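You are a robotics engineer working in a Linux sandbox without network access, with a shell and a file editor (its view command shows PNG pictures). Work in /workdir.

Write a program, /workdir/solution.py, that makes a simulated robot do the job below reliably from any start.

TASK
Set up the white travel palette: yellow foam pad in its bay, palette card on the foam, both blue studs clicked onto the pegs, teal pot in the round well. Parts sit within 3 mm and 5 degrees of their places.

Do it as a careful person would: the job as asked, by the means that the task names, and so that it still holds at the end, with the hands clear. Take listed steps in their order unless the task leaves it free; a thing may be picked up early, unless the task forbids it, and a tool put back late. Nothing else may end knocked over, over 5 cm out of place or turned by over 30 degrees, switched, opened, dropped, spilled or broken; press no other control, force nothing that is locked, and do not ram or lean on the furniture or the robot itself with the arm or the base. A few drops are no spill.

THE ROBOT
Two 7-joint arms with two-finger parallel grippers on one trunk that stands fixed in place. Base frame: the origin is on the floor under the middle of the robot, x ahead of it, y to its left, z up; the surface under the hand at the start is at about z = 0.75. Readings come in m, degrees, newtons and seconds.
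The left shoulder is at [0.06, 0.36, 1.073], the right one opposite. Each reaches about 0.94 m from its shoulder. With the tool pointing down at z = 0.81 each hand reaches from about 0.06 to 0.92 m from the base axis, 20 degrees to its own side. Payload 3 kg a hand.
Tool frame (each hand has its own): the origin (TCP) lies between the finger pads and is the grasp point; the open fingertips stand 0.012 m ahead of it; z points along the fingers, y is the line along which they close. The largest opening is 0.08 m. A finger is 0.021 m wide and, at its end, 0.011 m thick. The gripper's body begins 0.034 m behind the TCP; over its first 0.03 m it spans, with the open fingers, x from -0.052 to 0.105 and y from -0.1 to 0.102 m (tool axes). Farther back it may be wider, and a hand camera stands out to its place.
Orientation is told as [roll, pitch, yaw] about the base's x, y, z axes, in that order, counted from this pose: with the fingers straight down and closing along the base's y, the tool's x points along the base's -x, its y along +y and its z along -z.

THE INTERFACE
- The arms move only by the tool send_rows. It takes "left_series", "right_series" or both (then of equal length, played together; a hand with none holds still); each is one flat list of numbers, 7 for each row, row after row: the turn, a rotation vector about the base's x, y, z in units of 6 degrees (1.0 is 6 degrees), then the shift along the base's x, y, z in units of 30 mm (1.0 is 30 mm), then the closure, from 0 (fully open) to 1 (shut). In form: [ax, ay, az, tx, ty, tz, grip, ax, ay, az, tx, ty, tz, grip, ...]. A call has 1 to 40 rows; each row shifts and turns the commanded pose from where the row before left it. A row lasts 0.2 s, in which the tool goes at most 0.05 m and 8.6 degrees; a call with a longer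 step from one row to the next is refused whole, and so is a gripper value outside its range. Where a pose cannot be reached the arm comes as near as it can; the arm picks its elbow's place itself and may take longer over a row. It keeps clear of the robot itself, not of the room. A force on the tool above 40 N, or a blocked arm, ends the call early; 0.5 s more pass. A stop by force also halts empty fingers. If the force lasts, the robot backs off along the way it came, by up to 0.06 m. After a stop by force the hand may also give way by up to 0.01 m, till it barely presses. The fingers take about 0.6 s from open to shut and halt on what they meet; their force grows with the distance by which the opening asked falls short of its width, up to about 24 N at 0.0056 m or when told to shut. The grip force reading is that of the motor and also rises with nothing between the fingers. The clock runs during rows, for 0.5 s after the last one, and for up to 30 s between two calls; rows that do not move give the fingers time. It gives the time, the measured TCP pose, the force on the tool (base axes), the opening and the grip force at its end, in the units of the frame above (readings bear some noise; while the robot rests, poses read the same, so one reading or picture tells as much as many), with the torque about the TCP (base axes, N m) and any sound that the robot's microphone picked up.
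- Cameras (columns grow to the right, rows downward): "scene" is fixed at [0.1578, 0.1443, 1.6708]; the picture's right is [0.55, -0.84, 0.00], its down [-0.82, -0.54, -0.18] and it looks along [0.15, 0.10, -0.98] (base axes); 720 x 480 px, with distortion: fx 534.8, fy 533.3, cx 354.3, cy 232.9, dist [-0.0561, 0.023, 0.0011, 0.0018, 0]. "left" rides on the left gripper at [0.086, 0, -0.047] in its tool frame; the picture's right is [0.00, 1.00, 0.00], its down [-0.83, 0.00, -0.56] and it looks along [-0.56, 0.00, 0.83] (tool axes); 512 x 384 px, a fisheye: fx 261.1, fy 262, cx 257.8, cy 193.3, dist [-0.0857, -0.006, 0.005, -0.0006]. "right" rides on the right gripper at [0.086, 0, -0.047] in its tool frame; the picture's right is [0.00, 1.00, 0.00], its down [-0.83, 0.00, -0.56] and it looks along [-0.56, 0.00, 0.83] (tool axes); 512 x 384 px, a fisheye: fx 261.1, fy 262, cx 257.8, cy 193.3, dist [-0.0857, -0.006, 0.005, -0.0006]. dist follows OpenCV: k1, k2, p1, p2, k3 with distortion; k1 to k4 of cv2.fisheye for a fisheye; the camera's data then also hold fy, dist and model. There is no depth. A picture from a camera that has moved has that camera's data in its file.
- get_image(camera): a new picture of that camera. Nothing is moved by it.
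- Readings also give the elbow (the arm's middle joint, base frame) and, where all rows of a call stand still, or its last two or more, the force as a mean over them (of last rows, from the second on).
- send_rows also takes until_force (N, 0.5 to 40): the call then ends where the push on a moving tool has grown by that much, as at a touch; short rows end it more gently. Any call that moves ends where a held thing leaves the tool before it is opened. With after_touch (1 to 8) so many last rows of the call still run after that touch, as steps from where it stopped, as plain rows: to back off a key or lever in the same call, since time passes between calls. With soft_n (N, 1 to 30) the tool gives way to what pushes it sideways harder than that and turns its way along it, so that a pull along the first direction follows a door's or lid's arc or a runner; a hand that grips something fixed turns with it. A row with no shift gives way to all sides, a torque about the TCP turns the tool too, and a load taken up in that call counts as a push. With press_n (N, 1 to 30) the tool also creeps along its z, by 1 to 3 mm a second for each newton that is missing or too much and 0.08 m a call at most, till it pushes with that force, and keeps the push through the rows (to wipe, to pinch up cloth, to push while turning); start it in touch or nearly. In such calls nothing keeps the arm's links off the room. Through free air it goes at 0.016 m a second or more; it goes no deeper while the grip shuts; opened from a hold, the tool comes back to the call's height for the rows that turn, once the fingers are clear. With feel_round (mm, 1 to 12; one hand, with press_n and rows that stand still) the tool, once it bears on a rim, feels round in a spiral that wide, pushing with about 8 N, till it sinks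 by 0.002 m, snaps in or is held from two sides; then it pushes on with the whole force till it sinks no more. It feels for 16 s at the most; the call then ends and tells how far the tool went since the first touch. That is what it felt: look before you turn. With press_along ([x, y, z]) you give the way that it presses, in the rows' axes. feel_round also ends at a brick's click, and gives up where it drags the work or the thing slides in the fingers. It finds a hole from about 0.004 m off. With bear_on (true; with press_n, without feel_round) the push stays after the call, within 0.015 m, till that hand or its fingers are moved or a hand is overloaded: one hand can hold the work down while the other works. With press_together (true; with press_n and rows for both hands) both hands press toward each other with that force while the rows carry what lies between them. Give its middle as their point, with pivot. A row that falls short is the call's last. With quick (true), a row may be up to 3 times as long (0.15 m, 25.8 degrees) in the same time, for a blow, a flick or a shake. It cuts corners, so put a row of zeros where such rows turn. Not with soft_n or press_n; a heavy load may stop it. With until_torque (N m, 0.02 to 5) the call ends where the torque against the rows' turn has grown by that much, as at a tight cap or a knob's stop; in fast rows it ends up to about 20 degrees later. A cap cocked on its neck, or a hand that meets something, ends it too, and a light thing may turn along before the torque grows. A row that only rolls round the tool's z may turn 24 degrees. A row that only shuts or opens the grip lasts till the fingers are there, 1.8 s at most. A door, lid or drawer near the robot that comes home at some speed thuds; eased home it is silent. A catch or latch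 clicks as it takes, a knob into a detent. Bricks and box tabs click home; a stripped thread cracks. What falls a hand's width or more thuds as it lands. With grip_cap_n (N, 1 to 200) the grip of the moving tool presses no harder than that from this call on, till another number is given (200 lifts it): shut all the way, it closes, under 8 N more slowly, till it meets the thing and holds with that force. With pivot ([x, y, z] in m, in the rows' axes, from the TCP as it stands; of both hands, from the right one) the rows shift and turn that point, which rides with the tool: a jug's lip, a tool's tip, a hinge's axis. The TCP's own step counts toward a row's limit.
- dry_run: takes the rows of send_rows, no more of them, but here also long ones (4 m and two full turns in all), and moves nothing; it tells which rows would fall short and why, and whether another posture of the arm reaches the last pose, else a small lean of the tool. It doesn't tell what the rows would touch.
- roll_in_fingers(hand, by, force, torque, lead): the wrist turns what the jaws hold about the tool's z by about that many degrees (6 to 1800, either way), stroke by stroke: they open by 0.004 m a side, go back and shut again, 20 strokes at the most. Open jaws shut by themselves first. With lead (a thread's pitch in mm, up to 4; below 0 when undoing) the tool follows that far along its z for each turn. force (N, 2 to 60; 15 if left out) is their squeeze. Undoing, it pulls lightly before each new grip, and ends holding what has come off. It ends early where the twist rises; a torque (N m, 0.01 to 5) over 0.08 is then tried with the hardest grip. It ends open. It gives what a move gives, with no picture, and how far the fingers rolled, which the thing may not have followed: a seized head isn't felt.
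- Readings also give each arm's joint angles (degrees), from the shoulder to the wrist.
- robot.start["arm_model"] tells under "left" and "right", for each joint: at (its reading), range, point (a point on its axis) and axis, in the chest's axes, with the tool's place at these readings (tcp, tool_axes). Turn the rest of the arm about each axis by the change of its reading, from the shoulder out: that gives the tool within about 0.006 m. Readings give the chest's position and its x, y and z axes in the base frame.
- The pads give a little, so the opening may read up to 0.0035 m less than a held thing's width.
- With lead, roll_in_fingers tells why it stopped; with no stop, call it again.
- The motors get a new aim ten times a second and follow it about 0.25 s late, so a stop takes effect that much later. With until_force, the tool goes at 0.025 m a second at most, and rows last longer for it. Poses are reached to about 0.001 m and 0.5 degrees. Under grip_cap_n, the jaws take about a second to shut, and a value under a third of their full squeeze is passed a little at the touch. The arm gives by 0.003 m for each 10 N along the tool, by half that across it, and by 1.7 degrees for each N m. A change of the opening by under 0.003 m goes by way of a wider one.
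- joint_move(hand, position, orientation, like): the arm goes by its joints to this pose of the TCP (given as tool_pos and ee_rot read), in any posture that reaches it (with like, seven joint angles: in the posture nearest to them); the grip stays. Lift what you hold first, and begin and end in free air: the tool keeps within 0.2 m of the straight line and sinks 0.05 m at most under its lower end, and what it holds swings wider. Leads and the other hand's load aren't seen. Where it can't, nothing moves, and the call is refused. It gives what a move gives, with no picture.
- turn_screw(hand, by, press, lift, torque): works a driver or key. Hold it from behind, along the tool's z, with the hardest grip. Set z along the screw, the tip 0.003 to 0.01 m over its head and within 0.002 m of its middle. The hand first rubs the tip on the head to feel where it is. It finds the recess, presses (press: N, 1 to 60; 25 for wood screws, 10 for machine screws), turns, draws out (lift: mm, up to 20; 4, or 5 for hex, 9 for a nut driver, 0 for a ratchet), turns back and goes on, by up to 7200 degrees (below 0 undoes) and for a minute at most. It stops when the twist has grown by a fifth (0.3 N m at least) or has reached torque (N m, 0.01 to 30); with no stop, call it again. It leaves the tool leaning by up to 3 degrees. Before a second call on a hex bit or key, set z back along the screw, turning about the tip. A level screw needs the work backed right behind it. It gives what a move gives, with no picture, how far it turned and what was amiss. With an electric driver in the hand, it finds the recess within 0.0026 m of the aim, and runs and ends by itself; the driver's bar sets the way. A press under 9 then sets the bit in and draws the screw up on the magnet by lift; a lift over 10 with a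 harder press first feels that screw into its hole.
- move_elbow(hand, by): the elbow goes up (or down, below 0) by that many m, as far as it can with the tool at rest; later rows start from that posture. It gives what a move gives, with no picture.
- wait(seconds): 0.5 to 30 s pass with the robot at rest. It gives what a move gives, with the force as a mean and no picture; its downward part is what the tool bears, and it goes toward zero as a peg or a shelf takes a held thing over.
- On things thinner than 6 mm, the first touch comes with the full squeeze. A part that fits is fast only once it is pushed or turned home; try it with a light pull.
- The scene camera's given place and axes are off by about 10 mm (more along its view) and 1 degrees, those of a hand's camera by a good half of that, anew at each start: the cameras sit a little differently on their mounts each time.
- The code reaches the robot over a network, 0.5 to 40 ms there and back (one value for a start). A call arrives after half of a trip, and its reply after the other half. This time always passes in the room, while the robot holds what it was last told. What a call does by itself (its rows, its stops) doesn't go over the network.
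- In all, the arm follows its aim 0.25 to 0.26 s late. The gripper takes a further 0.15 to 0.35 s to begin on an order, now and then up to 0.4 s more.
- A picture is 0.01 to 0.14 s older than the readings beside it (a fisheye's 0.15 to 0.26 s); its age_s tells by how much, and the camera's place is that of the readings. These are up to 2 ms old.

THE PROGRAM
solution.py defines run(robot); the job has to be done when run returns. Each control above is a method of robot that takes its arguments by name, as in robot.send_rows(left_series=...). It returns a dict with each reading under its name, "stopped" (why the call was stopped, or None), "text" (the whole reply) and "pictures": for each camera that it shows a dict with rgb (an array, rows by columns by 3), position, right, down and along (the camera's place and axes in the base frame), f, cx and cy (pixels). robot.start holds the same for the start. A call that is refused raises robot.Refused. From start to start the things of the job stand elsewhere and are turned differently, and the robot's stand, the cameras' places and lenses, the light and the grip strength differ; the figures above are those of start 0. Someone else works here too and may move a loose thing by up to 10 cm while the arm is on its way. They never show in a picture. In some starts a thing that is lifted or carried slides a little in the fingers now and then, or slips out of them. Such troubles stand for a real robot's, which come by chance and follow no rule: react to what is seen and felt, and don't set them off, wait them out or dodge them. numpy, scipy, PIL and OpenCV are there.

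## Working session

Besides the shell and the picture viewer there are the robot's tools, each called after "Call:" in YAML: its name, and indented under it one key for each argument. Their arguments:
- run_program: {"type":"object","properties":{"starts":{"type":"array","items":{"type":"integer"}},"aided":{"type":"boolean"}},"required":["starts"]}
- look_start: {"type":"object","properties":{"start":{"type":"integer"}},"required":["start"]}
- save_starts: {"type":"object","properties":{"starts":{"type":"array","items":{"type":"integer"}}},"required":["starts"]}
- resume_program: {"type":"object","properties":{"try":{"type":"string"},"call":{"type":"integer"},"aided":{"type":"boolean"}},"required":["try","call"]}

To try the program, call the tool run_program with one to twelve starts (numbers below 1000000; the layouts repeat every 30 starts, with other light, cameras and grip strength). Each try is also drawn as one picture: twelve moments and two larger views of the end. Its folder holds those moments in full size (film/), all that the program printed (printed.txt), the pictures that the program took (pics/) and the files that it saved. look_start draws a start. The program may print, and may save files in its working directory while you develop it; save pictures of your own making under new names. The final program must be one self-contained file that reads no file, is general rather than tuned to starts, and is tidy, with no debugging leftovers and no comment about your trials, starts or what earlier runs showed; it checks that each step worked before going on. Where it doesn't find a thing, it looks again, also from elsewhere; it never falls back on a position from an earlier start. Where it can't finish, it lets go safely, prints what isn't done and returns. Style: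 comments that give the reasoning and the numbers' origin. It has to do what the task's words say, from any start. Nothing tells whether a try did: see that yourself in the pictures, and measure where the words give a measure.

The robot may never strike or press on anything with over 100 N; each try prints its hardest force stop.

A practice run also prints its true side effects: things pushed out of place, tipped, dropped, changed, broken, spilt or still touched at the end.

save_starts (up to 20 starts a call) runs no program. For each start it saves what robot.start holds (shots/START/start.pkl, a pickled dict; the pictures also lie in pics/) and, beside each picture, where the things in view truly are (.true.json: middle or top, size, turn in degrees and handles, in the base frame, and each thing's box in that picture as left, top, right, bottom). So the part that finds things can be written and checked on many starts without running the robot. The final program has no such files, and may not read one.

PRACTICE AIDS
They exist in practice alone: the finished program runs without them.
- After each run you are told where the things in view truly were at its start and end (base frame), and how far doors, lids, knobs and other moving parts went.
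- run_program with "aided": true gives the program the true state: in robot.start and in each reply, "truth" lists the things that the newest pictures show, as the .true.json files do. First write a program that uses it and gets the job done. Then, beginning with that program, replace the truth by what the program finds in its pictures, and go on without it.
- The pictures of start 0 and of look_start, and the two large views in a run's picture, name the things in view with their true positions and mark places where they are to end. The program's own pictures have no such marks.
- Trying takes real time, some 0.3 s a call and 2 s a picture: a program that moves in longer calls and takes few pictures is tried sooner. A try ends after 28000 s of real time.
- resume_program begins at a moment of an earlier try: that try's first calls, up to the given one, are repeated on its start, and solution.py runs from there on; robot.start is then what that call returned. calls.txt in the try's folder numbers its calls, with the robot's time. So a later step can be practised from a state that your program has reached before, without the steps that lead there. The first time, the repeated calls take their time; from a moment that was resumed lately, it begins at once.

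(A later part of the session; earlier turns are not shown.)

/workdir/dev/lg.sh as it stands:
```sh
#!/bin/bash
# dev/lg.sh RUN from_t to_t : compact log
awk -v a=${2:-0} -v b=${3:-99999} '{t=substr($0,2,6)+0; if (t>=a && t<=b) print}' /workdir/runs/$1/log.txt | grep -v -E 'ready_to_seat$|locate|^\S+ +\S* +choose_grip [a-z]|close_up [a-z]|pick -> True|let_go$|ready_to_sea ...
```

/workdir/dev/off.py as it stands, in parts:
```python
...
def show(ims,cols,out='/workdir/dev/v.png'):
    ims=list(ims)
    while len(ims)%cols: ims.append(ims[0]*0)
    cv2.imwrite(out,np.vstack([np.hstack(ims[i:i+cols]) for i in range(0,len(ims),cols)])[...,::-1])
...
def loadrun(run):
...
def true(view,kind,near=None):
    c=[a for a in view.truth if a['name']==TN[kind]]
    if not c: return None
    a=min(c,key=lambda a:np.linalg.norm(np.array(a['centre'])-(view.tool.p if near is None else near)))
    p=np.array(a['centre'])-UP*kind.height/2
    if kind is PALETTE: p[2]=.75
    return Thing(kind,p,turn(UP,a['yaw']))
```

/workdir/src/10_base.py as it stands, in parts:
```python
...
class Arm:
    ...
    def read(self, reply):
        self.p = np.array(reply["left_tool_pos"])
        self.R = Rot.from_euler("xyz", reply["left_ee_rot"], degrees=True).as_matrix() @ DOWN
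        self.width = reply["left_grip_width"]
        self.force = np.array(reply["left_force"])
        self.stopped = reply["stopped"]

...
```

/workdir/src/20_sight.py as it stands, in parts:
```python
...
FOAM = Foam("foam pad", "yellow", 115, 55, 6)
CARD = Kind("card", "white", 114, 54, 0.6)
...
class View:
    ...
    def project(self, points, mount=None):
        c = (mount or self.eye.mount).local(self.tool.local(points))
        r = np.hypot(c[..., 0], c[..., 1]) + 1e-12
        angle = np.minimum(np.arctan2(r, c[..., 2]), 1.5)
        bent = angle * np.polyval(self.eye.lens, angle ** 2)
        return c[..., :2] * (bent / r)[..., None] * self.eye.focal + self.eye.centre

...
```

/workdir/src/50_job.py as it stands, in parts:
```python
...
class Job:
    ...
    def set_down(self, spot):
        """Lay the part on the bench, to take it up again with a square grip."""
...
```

```bash
cd /workdir; dev/lg.sh 016_start61 50 140; echo ------; dev/lg.sh 016_start68 130 270 | grep -v settle
```

```text
[51.1] * touch [761.2 198.2 762.1] [-0.3 0.1 1.1] w 23.9
[53.8] feel -> 0.1
[53.8] fit palette[690.6 205.9 750.1] y76.2 m0.99 ERR[-0.4 -0.1 -3.7] 0.2
[53.8] level 750.1 mount [81.96 0.28 -41.22] cast [-0.1 0.13]
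[53.8] === checkpoint call 28
[53.8] advance foam pad in its bay
[64.6] pictures 11 .. 13
[64.6] close_up -> foam pad[815.3 410.4 757.5] y160.8 p0.8 r15.8 m0.99 ERR[-0.4 0.2 -0.6] -0.2
[64.6] choose_grip -> (tool[816. 412. 765.2] yaw -19 lean 3.9 st 0.685, 67.0)
[73.9] picture 14
[73.9] fit foam pad[815.6 410.5 757.4] y160.7 p0.8 r15.8 m0.96 ERR[-0.1 0.2 -0.7] -0.3
[73.9] reach_down foam pad[815.3 410.4 757.5] y160.8 p0.8 r15.8 m0.99 ERR[-0.4 0.2 -0.6] -0.2 tool[816. 412. 765.2] yaw -19 lean 3.9 st 0.685 67.0
[76.3] settle True [816.5 412. 772.4] [0.3 -0.4 0.2] [-0.07 -0.28 0.02]
[78.3] settle True [816.3 412. 765.9] [0.3 -0. 0.7] [-0.13 0.16 0.03]
[78.3] reach_down -> True
[80.0] jaws 0 -> 54.0 at [816.4 412. 765.8] [0.6 0.1 0.8]
[81.3] picture 15
[81.3] fit foam pad[814.8 410.7 774.8] y160.8 p0.4 r15.9 m0.93 ERR[0. 0.5 -0.3] -0.2
[81.3] held [0.3 -0.6 8.4] [0.2 11.8] w 54.0
[81.3] ready_to_seat -> False
[81.3] free_spot -> foam pad[780. 140. 750.1] y90.0 m0.00 ERR[-35. -271. -24.9] 19.0
[81.3] set_down foam pad[780. 140. 750.1] y90.0 m0.00 ERR[-35. -271. -24.9] 19.0
[81.3] carry tool[780.6 139.6 758.5] yaw -90 lean 0.2 st 0.674
[85.1] * stopped in row 8 (left hand): the held thing left the tool; the comman [815. 303.1 811. ] [-0.8 -2.8 -0.2] w 44.0
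[85.1] !! Dropped 
[85.1] !! Dropped 
[85.1] !! Dropped 
[99.5] pictures 16 .. 18
[99.5] fit palette[690.3 205.9 750.1] y76.2 m0.99 ERR[-0.7 -0.1 -3.7] 0.2
[99.5] seated {}
[115.9] pictures 19 .. 24
[115.9] survey
[115.9] foam pad[817.4 333.1 771.7] y125.1 p0.0 r49.1 m0.91 ERR[-0.7 -0.6 0.7] 0.1
[115.9] card[888.8 341.1 761.6] y101.4 p-3.1 r-17.2 m0.99 ERR[-0.3 0.1 0.9] 0.4
[115.9] stud[622.1 360.1 751. ] y0.0 m0.99 ERR[1.1 0.1 1. ] 0.0
[115.9] stud[663.2 40.2 750.1] y0.0 m0.94 ERR[0.2 0.2 0.1] 0.0
[115.9] pot[796.4 323.3 750.4] y0.0 m0.77 ERR[-0.6 0.3 0.4] 0.0
[115.9] pad rest[699.8 441.8 750.1] y0.0 m0.90
[115.9] lid[996.1 408.2 750.1] y91.4 m0.63
[115.9] cutting mat[940. 65. 750.1] y-91.1 m0.00 ERR[-5. 5. 0.6] -1.1
[115.9] === checkpoint call 65
[115.9] advance foam pad in its bay
[132.8] pictures 25 .. 27
[132.8] close_up -> foam pad[817.8 333.7 770.8] y125.0 p-0.1 r49.2 m0.95 ERR[-0.4 -0. -0.3] 0.0
[132.8] !! Stuck no way to grip the foam pad
------
[136.5] pictures 25 .. 27
[136.5] close_up -> foam pad[730. 112.8 749.2] y170.7 p0.5 r-2.1 m0.91 ERR[0.1 -0.3 -1.9] 0.7
[136.5] choose_grip -> (tool[730.1 112.3 763.8] yaw -9 lean 2.2 st 0.637, 67.0)
[147.4] picture 28
[147.4] fit foam pad[731. 112.6 749.1] y170.6 p0.5 r-2.1 m0.88 ERR[1. -0.6 -1.9] 0.6
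[147.4] reach_down foam pad[730. 112.8 749.2] y170.7 p0.5 r-2.1 m0.91 ERR[0.1 -0.3 -1.9] 0.7 tool[730.1 112.3 763.8] yaw -9 lean 2.2 st 0.637 67.0
[152.7] * touch [730.3 112.4 764. ] [-0.2 0.5 -0.4] w 66.6
[152.7] reach_down -> True
[154.2] jaws 0 -> 54.5 at [730.3 112.4 764. ] [0.4 1.1 -0.4]
[155.5] picture 29
[155.5] fit foam pad[730.1 112.2 768.4] y170.7 p-0.2 r-0.1 m1.00 ERR[0.1 0.2 0.4] -0.3
[155.5] held [-0.3 -0.1 13.2] [0.7 2.2] w 54.5
[155.5] seat foam pad in its bay
[155.5] hover foam pad in its bay
[155.5] carry tool[622.7 189.2 771.2] yaw -88 lean 0.7 st 0.509
[159.0] picture 30
[159.0] fit foam pad[624.3 190.4 781.6] y92.0 p-0.1 r2.6 m1.00 ERR[0.4 -0.5 0.6] -0.0
[159.0] held [-0.3 -0.1 13.2] [0.7 2.2] w 54.5
[159.0] palette_stays
[159.0] palette_stays -> True
[159.0] hover -> foam pad[622.6 189. 758. ] y91.7 m0.00 ERR[-1.4 -2. -23. ] -0.3
[159.0] lay_in tool[622.7 189.2 771.2] yaw -88 lean 0.7 st 0.509
[163.7] lay_in -> True
[178.6] pictures 31 .. 33
[178.6] fit palette[623.5 166.6 750. ] y-88.3 m1.00 ERR[-0.5 -0.4 -3.8] -0.3
[178.6] fit foam pad[621.8 189.9 760.2] y-87.7 p1.1 r0.6 m0.87 ERR[-0.3 -0.1 2.2] 0.3
[178.6] feel [622.8 188.9 764. ] 
[190.1] * touch [623.6 189.6 776. ] [0. -0.5 -0.7] w 24.1
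[192.8] feel -> 0.0
[192.8] seated {'foam pad in it': [-1.0, -1.0, 0.0]}
[192.8] === checkpoint call 102
[192.8] advance card on the foam
[205.7] pictures 34 .. 36
[205.7] close_up -> card[735.4 141.8 750. ] y61.0 m1.00 ERR[0.4 -0.2 0.3] -0.0
[205.7] choose_grip -> (tool[735.4 141.8 762. ] yaw -119 lean 0.0 st 0.630, 66.0)
[215.5] picture 37
[215.5] fit card[735.4 141.5 750. ] y61.0 m1.00 ERR[0.4 -0.5 0.3] -0.0
[215.5] reach_down card[735.4 141.8 750. ] y61.0 m1.00 ERR[0.4 -0.2 0.3] -0.0 tool[735.4 141.8 762. ] yaw -119 lean 0.0 st 0.630 66.0
[221.4] * touch [735.2 141.6 762.1] [0.4 -0.2 0.3] w 66.0
[221.4] reach_down -> True
[223.2] jaws 0 -> 53.5 at [735.1 141.5 762.1] [-0.3 0.3 -0.5]
[224.5] picture 38
[224.5] fit card[736.3 142.7 768.6] y61.1 p-0.3 r0.1 m0.88 ERR[0.3 -0.3 0.9] 0.1
[224.5] held [0.4 0. 12.1] [-0.3 -0. ] w 53.5
[224.5] seat card on the foam
[224.5] hover card on the foam
[224.5] carry tool[623.1 180.5 776.1] yaw -88 lean 0.3 st 0.510
[227.2] * stopped in row 8 (left hand): the held thing left the tool; the comman [622.6 182.2 793.8] [0. -0.1 -0.2] w 41.4
[227.2] !! Dropped 
[227.2] !! Dropped 
[227.2] !! Dropped 
[227.2] !! Dropped 
[241.8] pictures 39 .. 41
[241.8] fit palette[623.7 166.9 750. ] y-88.3 m1.00 ERR[-0.3 -0.1 -3.8] -0.3
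[241.8] seated {'foam pad in it': [-1.0, -1.0, 0.0]}
[258.5] pictures 42 .. 47
[258.5] survey
[258.5] card[1129.9 282.8 760.3] y82.6 p-4.7 r-12.8 m0.72 ERR[506.8 99.9 -8.4] -9.4
[258.5] stud[745.4 263.3 750. ] y0.0 m0.95 ERR[0.4 0.3 -0. ] 0.0
[258.5] stud[540.4 240.4 750.8] y0.0 m0.88 ERR[0.4 -0.6 0.8] 0.0
[258.5] pot[577.9 -29.9 749.7] y0.0 m0.78 ERR[-0.1 0.1 -0.3] 0.0
[258.5] pad rest[650.1 341.5 750. ] y0.2 m0.90 ERR[0.1 -0.5 0. ] 0.2
[258.5] lid[938.6 314.2 750. ] y97.2 m0.67
[258.5] cutting mat[890. -35. 750.] y-88.1 m0.00 ERR[-5. 5. 0.5] 1.9
[258.5] === checkpoint call 140
[258.5] advance card on the foam
[258.5] !! Stuck no view of it is in reach
[258.5] !! Stuck no view of it is in reach
[258.5] !! Stuck no view of it is in reach
[258.5] !! Stuck no view of it is in reach
```

```bash
cd /workdir && cat > dev/ev.sh <<'E'
#!/bin/bash
# notable events only
for r in "$@"; do echo "== $r"; grep -E 'advance|-> False|!!|set_down|survey$|passed its limit|thud|pop|find_palette$|close_up -> None|blocked|Traceback|drag|settle False' /workdir/runs/$r/log.txt | sed -E 's/ +/ /g; s/\[ /[/g; s/advance (foam|card|pot).*/\1/; s/advance stud on the (.....).*/\1/; s/ -> False/-/; s/set_down.*/set_down/; s/^\[([0-9]+)\.[0-9]\] /\1:/' | cut -c1-60 | tr '\n' ' '; echo; done
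E
chmod +x dev/ev.sh; dev/ev.sh 016_start6{0,2,3,5}
```

```text
== 016_start60
0:find_palette 39:survey 56:foam 87:settle False [337.6 434.1 770.4] [-0.9 -0.4 0.2] [0.03 -0 89:ready_to_seat- 89:set_down 105:foam 171:card 208:!! Dropped  208:!! Dropped  208:!! Dropped  208:!! Dropped  238:survey 238:card 275:ready_to_seat- 275:set_down 290:card 340:outer 392:inner 411:pick- 411:inner 438:survey 498:find_palette 517:find_palette 537:pot 555:pick- 555:pot 577:pick- 577:pot 597:pick- 597:pot 649:pot 
== 016_start62
0:find_palette 37:survey 55:foam 124:card 181:outer 239:inner 290:pot 316:palette_stays- 328:find_palette 
== 016_start63
0:find_palette 36:survey 52:foam 125:card 164:palette_stays- 179:palette_stays- 195:palette_stays- 213:outer 265:inner 315:pot 341:palette_stays- 356:palette_stays- 372:palette_stays- 
== 016_start65
0:find_palette 36:survey 54:foam 120:card 149:reach_down- 153:pick- 153:card 172:reach_down- 175:pick- 175:card 212:palette_stays- 227:palette_stays- 243:palette_stays- 261:outer 313:inner 333:pick- 333:inner 360:survey 399:push_in- 419:push_in- 427:push_in- 453:pot 481:!! Dropped  481:!! Dropped  481:!! Dropped  481:!! Dropped  512:survey 512:pot 
```

```bash
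cd /workdir
cat > dev/q2.py <<'E'
exec(open('/workdir/dev/off.py').read())
V=loadrun('016_start68'); ims=[]
for i in (39,40,41):
    v=V[i]; t=true(v,CARD)
    ims.append(cv2.getRectSubPix(cv2.resize(v.rgb.astype(np.uint8),None,fx=1.6,fy=1.6,interpolation=cv2.INTER_CUBIC),(510,400),tuple(map(float,v.project(t.p)*1.6))))
V=loadrun('016_start61')
for i in (25,26,27):
    v=V[i]; t=true(v,FOAM)
    ims.append(cv2.getRectSubPix(cv2.resize(v.rgb.astype(np.uint8),None,fx=1.3,fy=1.3,interpolation=cv2.INTER_CUBIC),(510,400),tuple(map(float,v.project(t.p)*1.3))))
show(ims,3)
E
python dev/q2.py; grep -B3 -A1 "left the tool" runs/016_start6{0,5}/log.txt | cut -c1-170; grep -A9 "survey$" runs/016_start65/log.txt | tail -9 | cut -c1-120
```

```text
runs/016_start60/log.txt-[ 206.0]   seat card on the foam
runs/016_start60/log.txt-[ 206.0]     hover card on the foam
runs/016_start60/log.txt-[ 206.0]       carry tool[342.4 120.4 775.1] yaw -85 lean 0.0 st 0.296
runs/016_start60/log.txt:[ 208.8]         * stopped in row 12 (left hand): the held thing left the tool; the comma  [422.2 262.9 800.8] [-1.  -1.6  0.5] w 45.5
runs/016_start60/log.txt-[ 208.8]         !! Dropped 
--
runs/016_start65/log.txt-[ 479.0]   seat pot in the well
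runs/016_start65/log.txt-[ 479.0]     hover pot in the well
runs/016_start65/log.txt-[ 479.0]       carry tool[618.1 101.1 781.8] yaw -75 lean 0.0 st 0.534
runs/016_start65/log.txt:[ 481.9]         * stopped in row 11 (left hand): the held thing left the tool; the comma  [616.4 100.2 796.7] [-0.3 -0.5 -0.2] w 11.4
runs/016_start65/log.txt-[ 481.9]         !! Dropped 
[ 512.6]    pot[644.4  32.1 749.8] y0.0 p0.0 r0.0 m0.68 ERR[-0.6 -0.9 -0.2] 0.0
[ 512.6]    pad rest[649.4 341.4 750. ] y0.0 p0.0 r0.0 m0.90 ERR[-0.6 -0.6  0. ] 0.0
[ 512.6]    lid[896.2 343.6 750. ] y7.6 p0.0 r0.0 m0.24
[ 512.6]    cutting mat[890. -35. 750.] y-88.1 p0.0 r0.0 m0.00 ERR[-5.   5.   0.5] 1.9
[ 512.6] === checkpoint call 297
[ 512.6] advance pot in the well
[ 512.6]   locate pot
[ 512.6]     close_up pot[644.4  32.1 749.8] y0.0 p0.0 r0.0 m0.68 ERR[-0.6 -0.9 -0.2] 0.0
[ 527.3]       pictures 96 .. 98
```

View /workdir/dev/v.png

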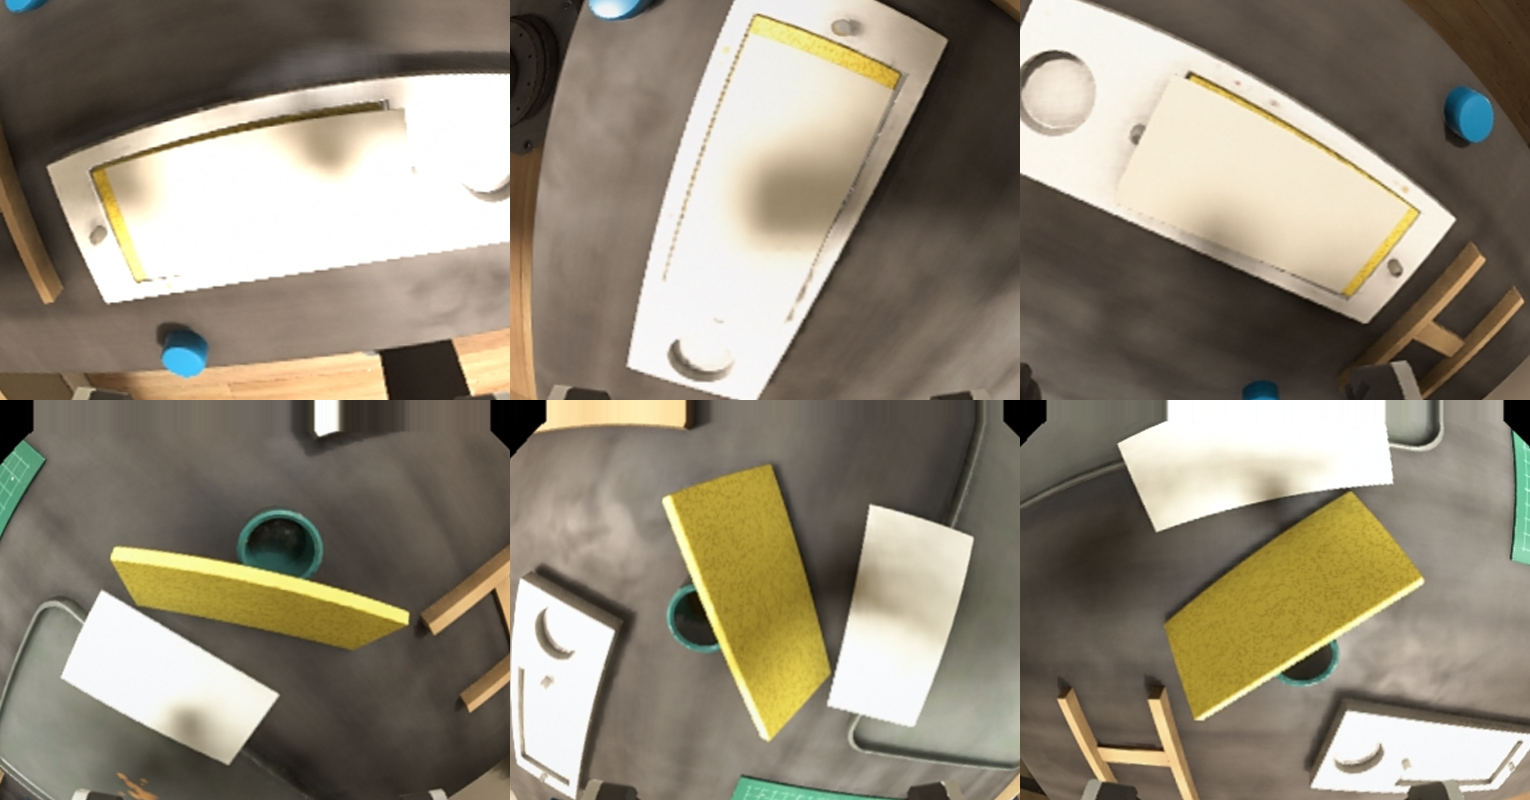

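```bash
cd /workdir && dev/lg.sh 016_start60 76 104 | grep -v picture; dev/lg.sh 016_start60 470 600 | grep -v -E "picture|===|fit stud"; echo ---; dev/lg.sh 016_start65 132 212 | grep -v -E "picture|==="
```

```text
[78.5] fit foam pad[295.1 428. 758.1] y4.7 p0.0 r-17.8 m0.96 ERR[0. -0.1 -0. ] -0.3
[78.5] reach_down foam pad[294.9 427.7 758.2] y4.8 p-0.0 r-17.8 m0.99 ERR[-0.2 -0.4 0.1] -0.2 tool[338.5 434.5 770.2] yaw 5 lean 11.8 st 0.230 61.0
[84.8] settle True [338.4 436.2 777. ] [0. 0.3 -0. ] [0.14 -0.12 0.12]
[87.0] * touch [337.6 434.1 770.4] [0.6 -0.9 -0.8] w 60.7
[87.0] settle False [337.6 434.1 770.4] [-0.9 -0.4 0.2] [0.03 -0.03 -0.18]
[87.0] reach_down -> True
[88.6] jaws 0 -> 54.3 at [337.6 434.1 770.4] [0.5 0.1 0.6]
[89.9] fit foam pad[295.4 427.1 776.2] y4.6 p0.2 r-17.7 m0.98 ERR[0.3 0. 0. ] -0.4
[89.9] held [43.1 -0.3 12.5] [0.1 6. ] w 54.3
[89.9] ready_to_seat -> False
[89.9] free_spot -> foam pad[360. -10. 749.9] y0.0 m0.00 ERR[65. -438. -26.1] -5.0
[89.9] set_down foam pad[360. -10. 749.9] y0.0 m0.00 ERR[65. -438. -26.1] -5.0
[89.9] carry tool[403.1 -9.9 762.4] yaw -0 lean 0.1 st 0.429
[101.9] * touch [402.6 -11.6 765.2] [-0.4 -0.4 0.8] w 54.3
[470.5] settle True [443.8 48.7 764.2] [0.5 0. -0.2] [0.14 0.04 -0. ]
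[470.5] reach_down -> True
[472.0] jaws 0 -> 23.2 at [443.9 48.4 764.3] [0.1 -0.2 0.4]
[473.4] held [0.6 -0. 14.4] [0.1 0.1] w 23.2
[473.4] seat stud on the inner peg
[473.4] hover stud on the inner peg
[473.4] carry tool[336.6 192.5 779.3] yaw -70 lean 0.1 st 0.250
[476.3] held [0.6 -0. 14.4] [0.1 0.1] w 23.2
[476.3] palette_stays
[476.3] palette_stays -> True
[476.3] hover -> stud[336.3 193. 764.9] y-10.1 m0.00 ERR[-0.7 0. -16.1] 0.0
[476.3] push_in tool[336.6 192.5 779.3] yaw -70 lean 0.1 st 0.250
[480.4] settle True [336.6 192.9 789.5] [0. 0.4 -0.3] [-0.03 0.09 0.03]
[482.9] * touch snap [336. 192.7 779. ] [-0.1 0.5 0.1] w 23.2
[482.9] push_in -> True
[498.0] fit palette[340.1 151.9 749.9] y94.7 m0.83 ERR[0.1 -0.1 -3.9] -0.3
[498.0] find_palette
[506.7] find_palette -> palette[339.4 151.6 749.9] y94.6 m0.00 ERR[-0.6 -0.4 -3.9] -0.4
[517.6] fit palette[340.1 151.9 749.9] y94.7 m0.85 ERR[0.1 -0.1 -3.9] -0.3
[517.6] find_palette
[526.4] find_palette -> palette[339.9 152.6 749.9] y94.7 m0.00 ERR[-0.1 0.6 -3.9] -0.3
[537.3] fit palette[340. 151.8 749.9] y94.7 m0.87 ERR[0. -0.2 -3.9] -0.3
[537.3] seated {'stud on the in': [-0.2, -0.2, 0.0], 'stud on the ou': [0.3, -0.7, 0.0], 'card on the fo': [-0.4, -0.1, 0.0], 'foam pad in it': [0.4, 0.3, 0.0]}
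[537.3] advance pot in the well
[546.9] close_up -> pot[469.6 172. 749.9] y0.0 m0.84 ERR[-0.4 1. -1.1] 0.0
[546.9] choose_grip -> (tool[469.6 172. 775.9] yaw -75 lean 0.0 st 0.373, 44.0)
[553.3] fit pot[470.9 168.3 749.9] y0.0 m0.52 ERR[0.9 -2.7 -1.1] 0.0
[555.6] pick -> False
[555.6] advance pot in the well
[566.9] close_up -> pot[469.6 171.9 749.9] y0.0 m0.81 ERR[-0.4 0.9 -1.1] 0.0
[566.9] choose_grip -> (tool[469.6 171.9 775.9] yaw -75 lean 0.0 st 0.373, 44.0)
[574.2] fit pot[470.5 168.9 749.9] y0.0 m0.53 ERR[0.5 -2.1 -1.1] 0.0
[577.1] pick -> False
[577.1] advance pot in the well
[588.3] close_up -> pot[469.6 171.7 749.9] y0.0 m0.80 ERR[-0.4 0.7 -1.1] 0.0
[588.3] choose_grip -> (tool[469.6 171.7 775.9] yaw -75 lean 0.0 st 0.373, 44.0)
[595.0] fit pot[470.8 168.3 749.9] y0.0 m0.53 ERR[0.8 -2.7 -1.1] 0.0
[597.9] pick -> False
[597.9] advance pot in the well
---
[132.0] close_up -> card[786.6 367.9 757.4] y68.3 p3.5 r-6.1 m1.00 ERR[-0.4 -0.1 0.7] 0.3
[132.0] choose_grip -> (tool[794.8 389.9 768. ] yaw -112 lean 4.7 st 0.640, 66.0)
[142.7] fit card[786.6 368.5 757.4] y68.3 p3.5 r-6.1 m1.00 ERR[-0.4 0.4 0.7] 0.3
[142.7] reach_down card[786.6 367.9 757.4] y68.3 p3.5 r-6.1 m1.00 ERR[-0.4 -0.1 0.7] 0.3 tool[794.8 389.9 768. ] yaw -112 lean 4.7 st 0.640 66.0
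[148.7] settle True [793.9 389.7 773. ] [-0.6 0. 0.5] [0.19 0.17 0.01]
[149.9] * touch [794.7 389.9 772. ] [-0.2 1. 1.1] w 68.1
[149.9] reach_down -> False
[153.2] pick -> False
[153.2] advance card on the foam
[163.7] close_up -> card[787.3 367.8 756.4] y67.7 p3.4 r-6.1 m1.00 ERR[0.3 0.8 -0.3] -0.3
[163.7] choose_grip -> (tool[796.2 389.5 765.6] yaw 68 lean 3.4 st 0.651, 66.0)
[170.1] fit card[787.6 367.5 756.5] y67.8 p3.4 r-6.1 m1.00 ERR[0.5 0.5 -0.2] -0.2
[170.1] reach_down card[787.3 367.8 756.4] y67.7 p3.4 r-6.1 m1.00 ERR[0.3 0.8 -0.3] -0.3 tool[796.2 389.5 765.6] yaw 68 lean 3.4 st 0.651 66.0
[172.9] * touch [795.3 389.6 773.9] [-0.1 -0.2 0.8] w 66.6
[172.9] reach_down -> False
[175.3] pick -> False
[175.3] advance card on the foam
[184.6] close_up -> card[787.2 367.2 756.6] y68.0 p3.2 r-5.7 m1.00 ERR[0.1 0.2 -0.1] -0.0
[184.6] choose_grip -> (tool[799.4 400.4 769.3] yaw 68 lean 5.7 st 0.642, 66.0)
[197.0] fit card[787.6 367.4 756.7] y67.7 p3.2 r-5.7 m1.00 ERR[0.6 0.4 0. ] -0.3
[197.0] reach_down card[787.2 367.2 756.6] y68.0 p3.2 r-5.7 m1.00 ERR[0.1 0.2 -0.1] -0.0 tool[799.4 400.4 769.3] yaw 68 lean 5.7 st 0.642 66.0
[202.0] settle True [799.5 400.6 773.3] [0.5 0. -0.5] [0.07 0.21 -0.04]
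[203.3] * touch [798.4 400.1 770.7] [0.5 -0.2 0.4] w 66.6
[203.3] reach_down -> True
[205.4] jaws 0 -> 53.3 at [798.7 400. 771.2] [0.1 0.2 2.2]
[206.8] fit card[786.5 367.7 775.1] y67.1 p3.6 r-6.3 m1.00 ERR[0.5 -0.3 1.4] 0.1
[206.8] held [34.7 0. 14.7] [3.2 -0.1] w 53.4
[206.8] seat card on the foam
[206.8] hover card on the foam
[206.8] carry tool[619.6 154.5 776.3] yaw -90 lean 3.2 st 0.519
```

```bash
cd /workdir && dev/lg.sh 016_start65 372 432 | grep -v -E "picture|===|palette_stays|hover|carry"; grep -h -B4 "palette_stays -> False" runs/016_start6{2,3,5}/log.txt | grep picture | tr -s ' ' | tr '\n' ' '
```

```text
[376.9] close_up -> stud[805.7 205.8 750. ] y0.0 m0.97 ERR[-0.3 -0.2 0. ] 0.0
[376.9] choose_grip -> (tool[805.7 205.8 764.5] yaw -75 lean 0.0 st 0.681, 36.0)
[384.3] fit stud[805.6 205.8 750. ] y0.0 m0.95 ERR[-0.4 -0.2 0. ] 0.0
[384.3] reach_down stud[805.7 205.8 750. ] y0.0 m0.97 ERR[-0.3 -0.2 0. ] 0.0 tool[805.7 205.8 764.5] yaw -75 lean 0.0 st 0.681 36.0
[386.6] settle True [805.6 206.1 779. ] [-0.1 0.3 0.5] [0. 0. 0.]
[388.7] settle True [805.5 206.1 763.7] [-0.2 0.3 -0.8] [0. 0. 0.]
[388.7] reach_down -> True
[390.0] jaws 0 -> 22.8 at [805.5 206.1 763.6] [0.1 -0.2 0.3]
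[391.4] fit stud[805.9 205.3 767.2] y75.0 p3.5 r0.0 m0.80 ERR[-0.2 -2.1 -0.8] 0.0
[391.4] held [-1.3 -0.2 14.4] [-3. -1.7] w 22.8
[391.4] seat stud on the inner peg
[394.2] fit stud[621.4 135. 780.8] y75.4 p-0.4 r-1.8 m0.75 ERR[0.2 -2.9 -1.2] 0.0
[394.2] held [-2.5 -0.4 15.3] [-1.8 -1. ] w 22.7
[394.2] push_in tool[619.4 137.1 780.2] yaw -75 lean 1.8 st 0.517
[397.1] settle True [619.1 136.9 790.5] [-0.3 -0.2 -0.2] [0.01 0. 0.02]
[399.1] * touch [619.9 137.6 786.3] [-0.4 0. 0.5] w 22.7
[399.1] push_in -> False
[415.5] fit stud[619. 134.4 780.9] y75.0 p0.9 r-0.9 m0.78 ERR[-0.1 -3.6 -2.1] 0.0
[415.5] held [-2.5 -0.4 15.3] [-1.8 -1. ] w 22.7
[415.5] push_in tool[618.8 137. 780.2] yaw -75 lean 1.8 st 0.517
[417.4] settle True [618.7 137. 790.4] [-0.1 0. -0.3] [-0.11 0.07 0.23]
[419.4] * touch [618.4 137.7 786.2] [1. 1.2 0.8] w 22.7
[419.4] push_in -> False
[421.5] fit stud[618.3 133.5 782.1] y74.9 p0.9 r-1.1 m0.85 ERR[0.1 -3.6 -1.9] 0.0
[421.5] held [-2.5 -0.4 15.3] [-1.8 -1. ] w 22.7
[421.5] push_in tool[618.5 138.1 780.2] yaw -75 lean 1.8 st 0.516
[425.9] settle True [618.6 138.1 790.8] [0.1 -0. 0.1] [-0.13 0.17 -0.27]
[427.8] * touch [619.7 137.8 786.2] [-0.4 0.3 0.1] w 22.7
[427.8] push_in -> False
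[430.1] fit stud[617.1 133.1 781.1] y75.4 p0.0 r-1.2 m0.88 ERR[-0.1 -3.9 -1.9] 0.0
[430.1] held [-3.4 -0.6 15.9] [-1.3 -0.7] w 22.7
[430.1] push_in tool[619.1 136.6 780.8] yaw -75 lean 1.3 st 0.518
[ 316.9] picture 52 [ 164.0] picture 25 [ 179.5] picture 29 [ 195.0] picture 33 [ 341.7] picture 60 [ 356.6] picture 64 [ 372.2] picture 68 [ 212.3] picture 33 [ 227.7] picture 37 [ 243.1] picture 41 
```

```bash
cd /workdir && wc -l src/*.py dev/*.py dev/*.sh && cat src/10_base.py
```

```text
   209 src/10_base.py
   399 src/20_sight.py
   260 src/30_bench.py
    72 src/40_grip.py
   264 src/50_job.py
     9 dev/across.py
    32 dev/c1.py
    25 dev/e1.py
    35 dev/e2.py
    36 dev/e3.py
    44 dev/e4.py
    16 dev/e5.py
    27 dev/e6.py
    28 dev/e7.py
     4 dev/ed.py
    25 dev/geo0.py
    34 dev/lib0.py
    21 dev/lib1.py
   101 dev/log.py
     9 dev/mont.py
    63 dev/off.py
    11 dev/p1.py
    25 dev/p2.py
    12 dev/p3.py
    14 dev/p4.py
    12 dev/p5.py
    26 dev/p6.py
     9 dev/p7.py
    21 dev/p8.py
     8 dev/p9.py
     6 dev/q1.py
    10 dev/q2.py
    22 dev/q3.py
     8 dev/sheet.py
    22 dev/survey.py
    17 dev/t1.py
    65 dev/t2.py
    14 dev/t3.py
    18 dev/t4.py
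     9 dev/t5.py
     4 dev/t6.py
     2 dev/build.sh
     3 dev/ev.sh
     3 dev/lg.sh
  2054 total
import numpy as np
import cv2
from scipy.ndimage import gaussian_filter1d
from scipy.spatial.transform import Rotation as Rot

MM = 0.001
UP = np.array([0.0, 0.0, 1.0])
FLAT = np.array([1.0, 1.0, 0.0])
DOWN = np.diag([-1.0, 1.0, -1.0])       # tool axes at roll = pitch = yaw = 0

# The robot, from its description.
BENCH = 0.75                            # nominal height of the bench top
SHOULDER = np.array([0.06, 0.36, 1.073])
TIP = 12 * MM                           # fingertips ahead of the TCP
FINGER = 21 * MM                        # a finger's width
OPEN = 80 * MM
EYE = np.array([0.086, 0.0, -0.047])    # hand camera in the tool frame
EYE_AXES = np.array([[0, 1, 0], [-0.827, 0, -0.562], [-0.562, 0, 0.827]]).T
CRUISE = BENCH + 0.092                  # TCP height at which the tips clear all in the work area


# ---------------------------------------------------------------- geometry

def unit(v):
    return v / np.maximum(np.linalg.norm(v, axis=-1, keepdims=True), 1e-12)


def turn(axis, degrees):
    return Rot.from_rotvec(np.radians(degrees) * np.asarray(axis, float)).as_matrix()


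def along(degrees):
    return np.array([np.cos(np.radians(degrees)), np.sin(np.radians(degrees)), 0.0])


def bearing(v):
    return np.degrees(np.arctan2(v[1], v[0]))


def wrap(degrees, period=360.0):
    return (degrees + period / 2) % period - period / 2


def radius(p):
    """Level distance from the shoulder."""
    return np.linalg.norm((p - SHOULDER) * FLAT, axis=-1)


def slope(v):
    """Angle between a direction and the vertical."""
    return np.degrees(np.arccos(np.clip(abs(v[2]), 0, 1)))


def upright(yaw):
    """Tool axes with the fingers straight down; the camera looks toward `yaw`."""
    return turn(UP, yaw) @ DOWN


def leaning(p, R, degrees):
    """R tipped so that the fingers point away from the shoulder, which adds reach at p."""
    return turn(np.cross(unit((p - SHOULDER) * FLAT), UP), degrees) @ R


def yaw_and_lean(p, R):
    """Split tool axes into a yaw and a lean (rotation vector).

    The last joint reads yaw minus the arm's bearing and runs from -209 to 119 degrees,
    so the yaw is unwrapped about the middle of that range."""
    axis = np.cross(UP, -R[:, 2])
    lean = unit(axis) * np.arctan2(np.linalg.norm(axis), -R[2, 2])
    yaw = bearing((Rot.from_rotvec(-lean).as_matrix() @ R @ DOWN)[:, 0])
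    middle = bearing(p - SHOULDER) - 45
    return middle + wrap(yaw - middle), lean


def stretch(p, R):
    """Distance from the shoulder to the wrist, which by the arm model lies 0.21 m behind
    the TCP and 0.088 m off the tool's axis."""
    w = p - 0.2104 * R[:, 2] - SHOULDER
    axial = w @ R[:, 2]
    return np.hypot(axial, np.linalg.norm(w - axial * R[:, 2]) - 0.088)


def reachable(p, R, near=0.215, far=0.706):
    """The elbow is straight at a stretch of 0.719 m and fully bent at 0.213 m."""
    twist = yaw_and_lean(p, R)[0] - bearing(p - SHOULDER)
    return near < stretch(p, R) < far and -200 < twist < 110


# ---------------------------------------------------------------- the arm

class Arm:
    """The left arm. Rows count from the commanded pose, which is tracked here as the aim."""

    def __init__(self, robot):
        self.robot = robot
        self.read(robot.start)
        self.aim_p, self.aim_R = self.p, self.R
        self.closure = 0.0
        self.held = None                # the part in the fingers, in the tool frame
        self.sounds = []

    def read(self, reply):
        self.p = np.array(reply["left_tool_pos"])
        self.R = Rot.from_euler("xyz", reply["left_ee_rot"], degrees=True).as_matrix() @ DOWN
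        self.width = reply["left_grip_width"]
        self.force = np.array(reply["left_force"])
        self.stopped = reply["stopped"]

    def play(self, poses, **options):
        """Run through absolute poses, one row each. False if the robot stopped on the way."""
        for first in range(0, len(poses), 40):
            rows, lag = [], self.aim_p - self.p
            for p, R in poses[first:first + 40]:
                twist = Rot.from_matrix(R @ self.aim_R.T).as_rotvec(degrees=True)
                rows += [*twist / 6, *(p - self.aim_p) / 0.03, self.closure]
                self.aim_p, self.aim_R = p, R
            reply = self.robot.send_rows(left_series=[float(v) for v in rows], **options)
            self.read(reply)
            self.sounds.append(str(reply.get("heard", "")))
            if self.stopped or np.linalg.norm(self.aim_p - self.p) > 12 * MM:
                # After a stop or a row out of reach the robot aims at where the tool got.
                self.aim_p, self.aim_R = self.p + lag * FLAT * (np.linalg.norm(lag) < 3 * MM), self.R
                return False
        return True

    def path(self, p, R, step, start=None):
        """Poses to the goal, eased in and out. They curve round the shoulder, where a straight
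        line could leave the arm's reach, and turn the way the last joint allows."""
        ends = []
        for q, axes in (start or (self.aim_p, self.aim_R), (p, R)):
            yaw, lean = yaw_and_lean(q, axes)
            ends.append(np.r_[radius(q), bearing(q - SHOULDER), q[2] - SHOULDER[2], yaw, lean])
        change = ends[1] - ends[0]
        length = np.linalg.norm(change[:3] * [1, np.radians(max(ends[0][0], ends[1][0])), 1])
        angle = abs(change[3]) + np.degrees(np.linalg.norm(change[4:]))
        # A row may turn 8.6 degrees. The first and the last row are half steps.
        steps = np.r_[0.5, np.ones(int(max(length / step, angle / 8.3))), 0.5] if length + angle * MM > 2 * MM else [1]
        states = ends[0] + np.outer(np.cumsum(steps) / np.sum(steps), change)
        return [(SHOULDER + r * along(around) + z * UP, Rot.from_rotvec(lean).as_matrix() @ upright(yaw))
                for r, around, z, yaw, *lean in states]

    def move(self, p, R=None, step=0.045, **options):
        return self.play(self.path(p, self.aim_R if R is None else R, step), **options)

    def travel(self, p, R, height=CRUISE, step=0.045):
        """Up to a safe height, across and down; ends with a still row for a sharp picture."""
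        stops = [(p, R)]
        if p[2] < height:
            stops.insert(0, (p * FLAT + height * UP, R))
        if self.aim_p[2] < height:
            stops.insert(0, (self.aim_p * FLAT + height * UP, self.aim_R))
        poses = [(self.aim_p, self.aim_R)]
        for stop in stops:
            poses += self.path(*stop, step, start=poses[-1])
        return self.play(poses[1:] + poses[-1:])

    def settle(self, p, R, within=0.5 * MM):
        """Correct the pose by the readings; False if something is in the way. Even the least
        move scatters by 0.5 mm, so this takes several goes, and the demand eases with each."""
        for attempt in range(12):
            miss = p - self.p
            twist = Rot.from_matrix(R @ self.R.T).as_rotvec()
            ease = 1 + attempt / 15
            if np.linalg.norm(miss * [1, 1, 0.6]) < within * ease and np.linalg.norm(twist) < np.radians(0.3) * ease:
                break
            if not self.move(self.aim_p + 0.75 * miss, Rot.from_rotvec(0.8 * twist).as_matrix() @ self.aim_R, until_force=4):
                return False
        return np.linalg.norm(p - self.p) < 2 * MM

    def touch(self, shift, force=3.0, step=2 * MM):
        """Shift slowly till something pushes back with that force; True if it did."""
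        count = int(np.ceil(np.linalg.norm(shift) / step))
        poses = [(self.aim_p + shift * k / count, self.aim_R) for k in range(1, count + 1)]
        return not self.play(poses, until_force=force)

    def jaws(self, width, **options):
        self.closure = float(np.clip(1 - width / OPEN, 0, 1))
        self.play([(self.aim_p, self.aim_R)] * 2, **options)


def park_right_arm(robot):
    """One arm does the job; the other waits in front of its own shoulder, out of the way."""
    shift = np.array([0.38, -0.46, 1.05]) - robot.start["right_tool_pos"]
    count = int(np.linalg.norm(shift) / 0.04) + 1
    robot.send_rows(right_series=[0.0, 0.0, 0.0, *map(float, shift / count / 0.03), 0.0] * count)


def viewpoint(target, yaw, distance, slant=23.0):
    """A tool pose from which the camera sees the target from about that distance, looking
    toward `yaw` at `slant` from the vertical. Where that is out of reach, the tool leans,
    shifts or rises as little as will do. None if nothing does."""
    outward = unit((target - SHOULDER) * FLAT)
    wish = target + distance * (np.cos(np.radians(slant)) * UP - np.sin(np.radians(slant)) * along(yaw))
    options = [(abs(lean) / 12 + abs(shift) / 0.02 + rise / 0.02, lean, shift, rise)
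               for lean in (0, 10, 20, 30, -10, -20)
               for shift in (0, -0.02, -0.04, -0.06, -0.09, -0.12, -0.16, 0.02, 0.04, 0.07, 0.1)
               for rise in (0, 0.02, 0.05, 0.09)]
    for _, lean, shift, rise in sorted(options):
        R = leaning(target, upright(yaw), lean)
        eye = wish + shift * outward + rise * UP
        p = eye - R @ EYE
        x, y, z = (target - eye) @ R @ EYE_AXES
        # The picture's top edge is 44 degrees off its axis, the fingers begin 17 below it.
        in_sight = -21 < np.degrees(np.arctan2(y, z)) < 6 and abs(np.degrees(np.arctan2(x, z))) < 30
        if in_sight and p[2] > CRUISE - 0.02 + abs(lean) * 0.0008 and reachable(p, R, 0.235, 0.70):
            return p, R
    return None
```

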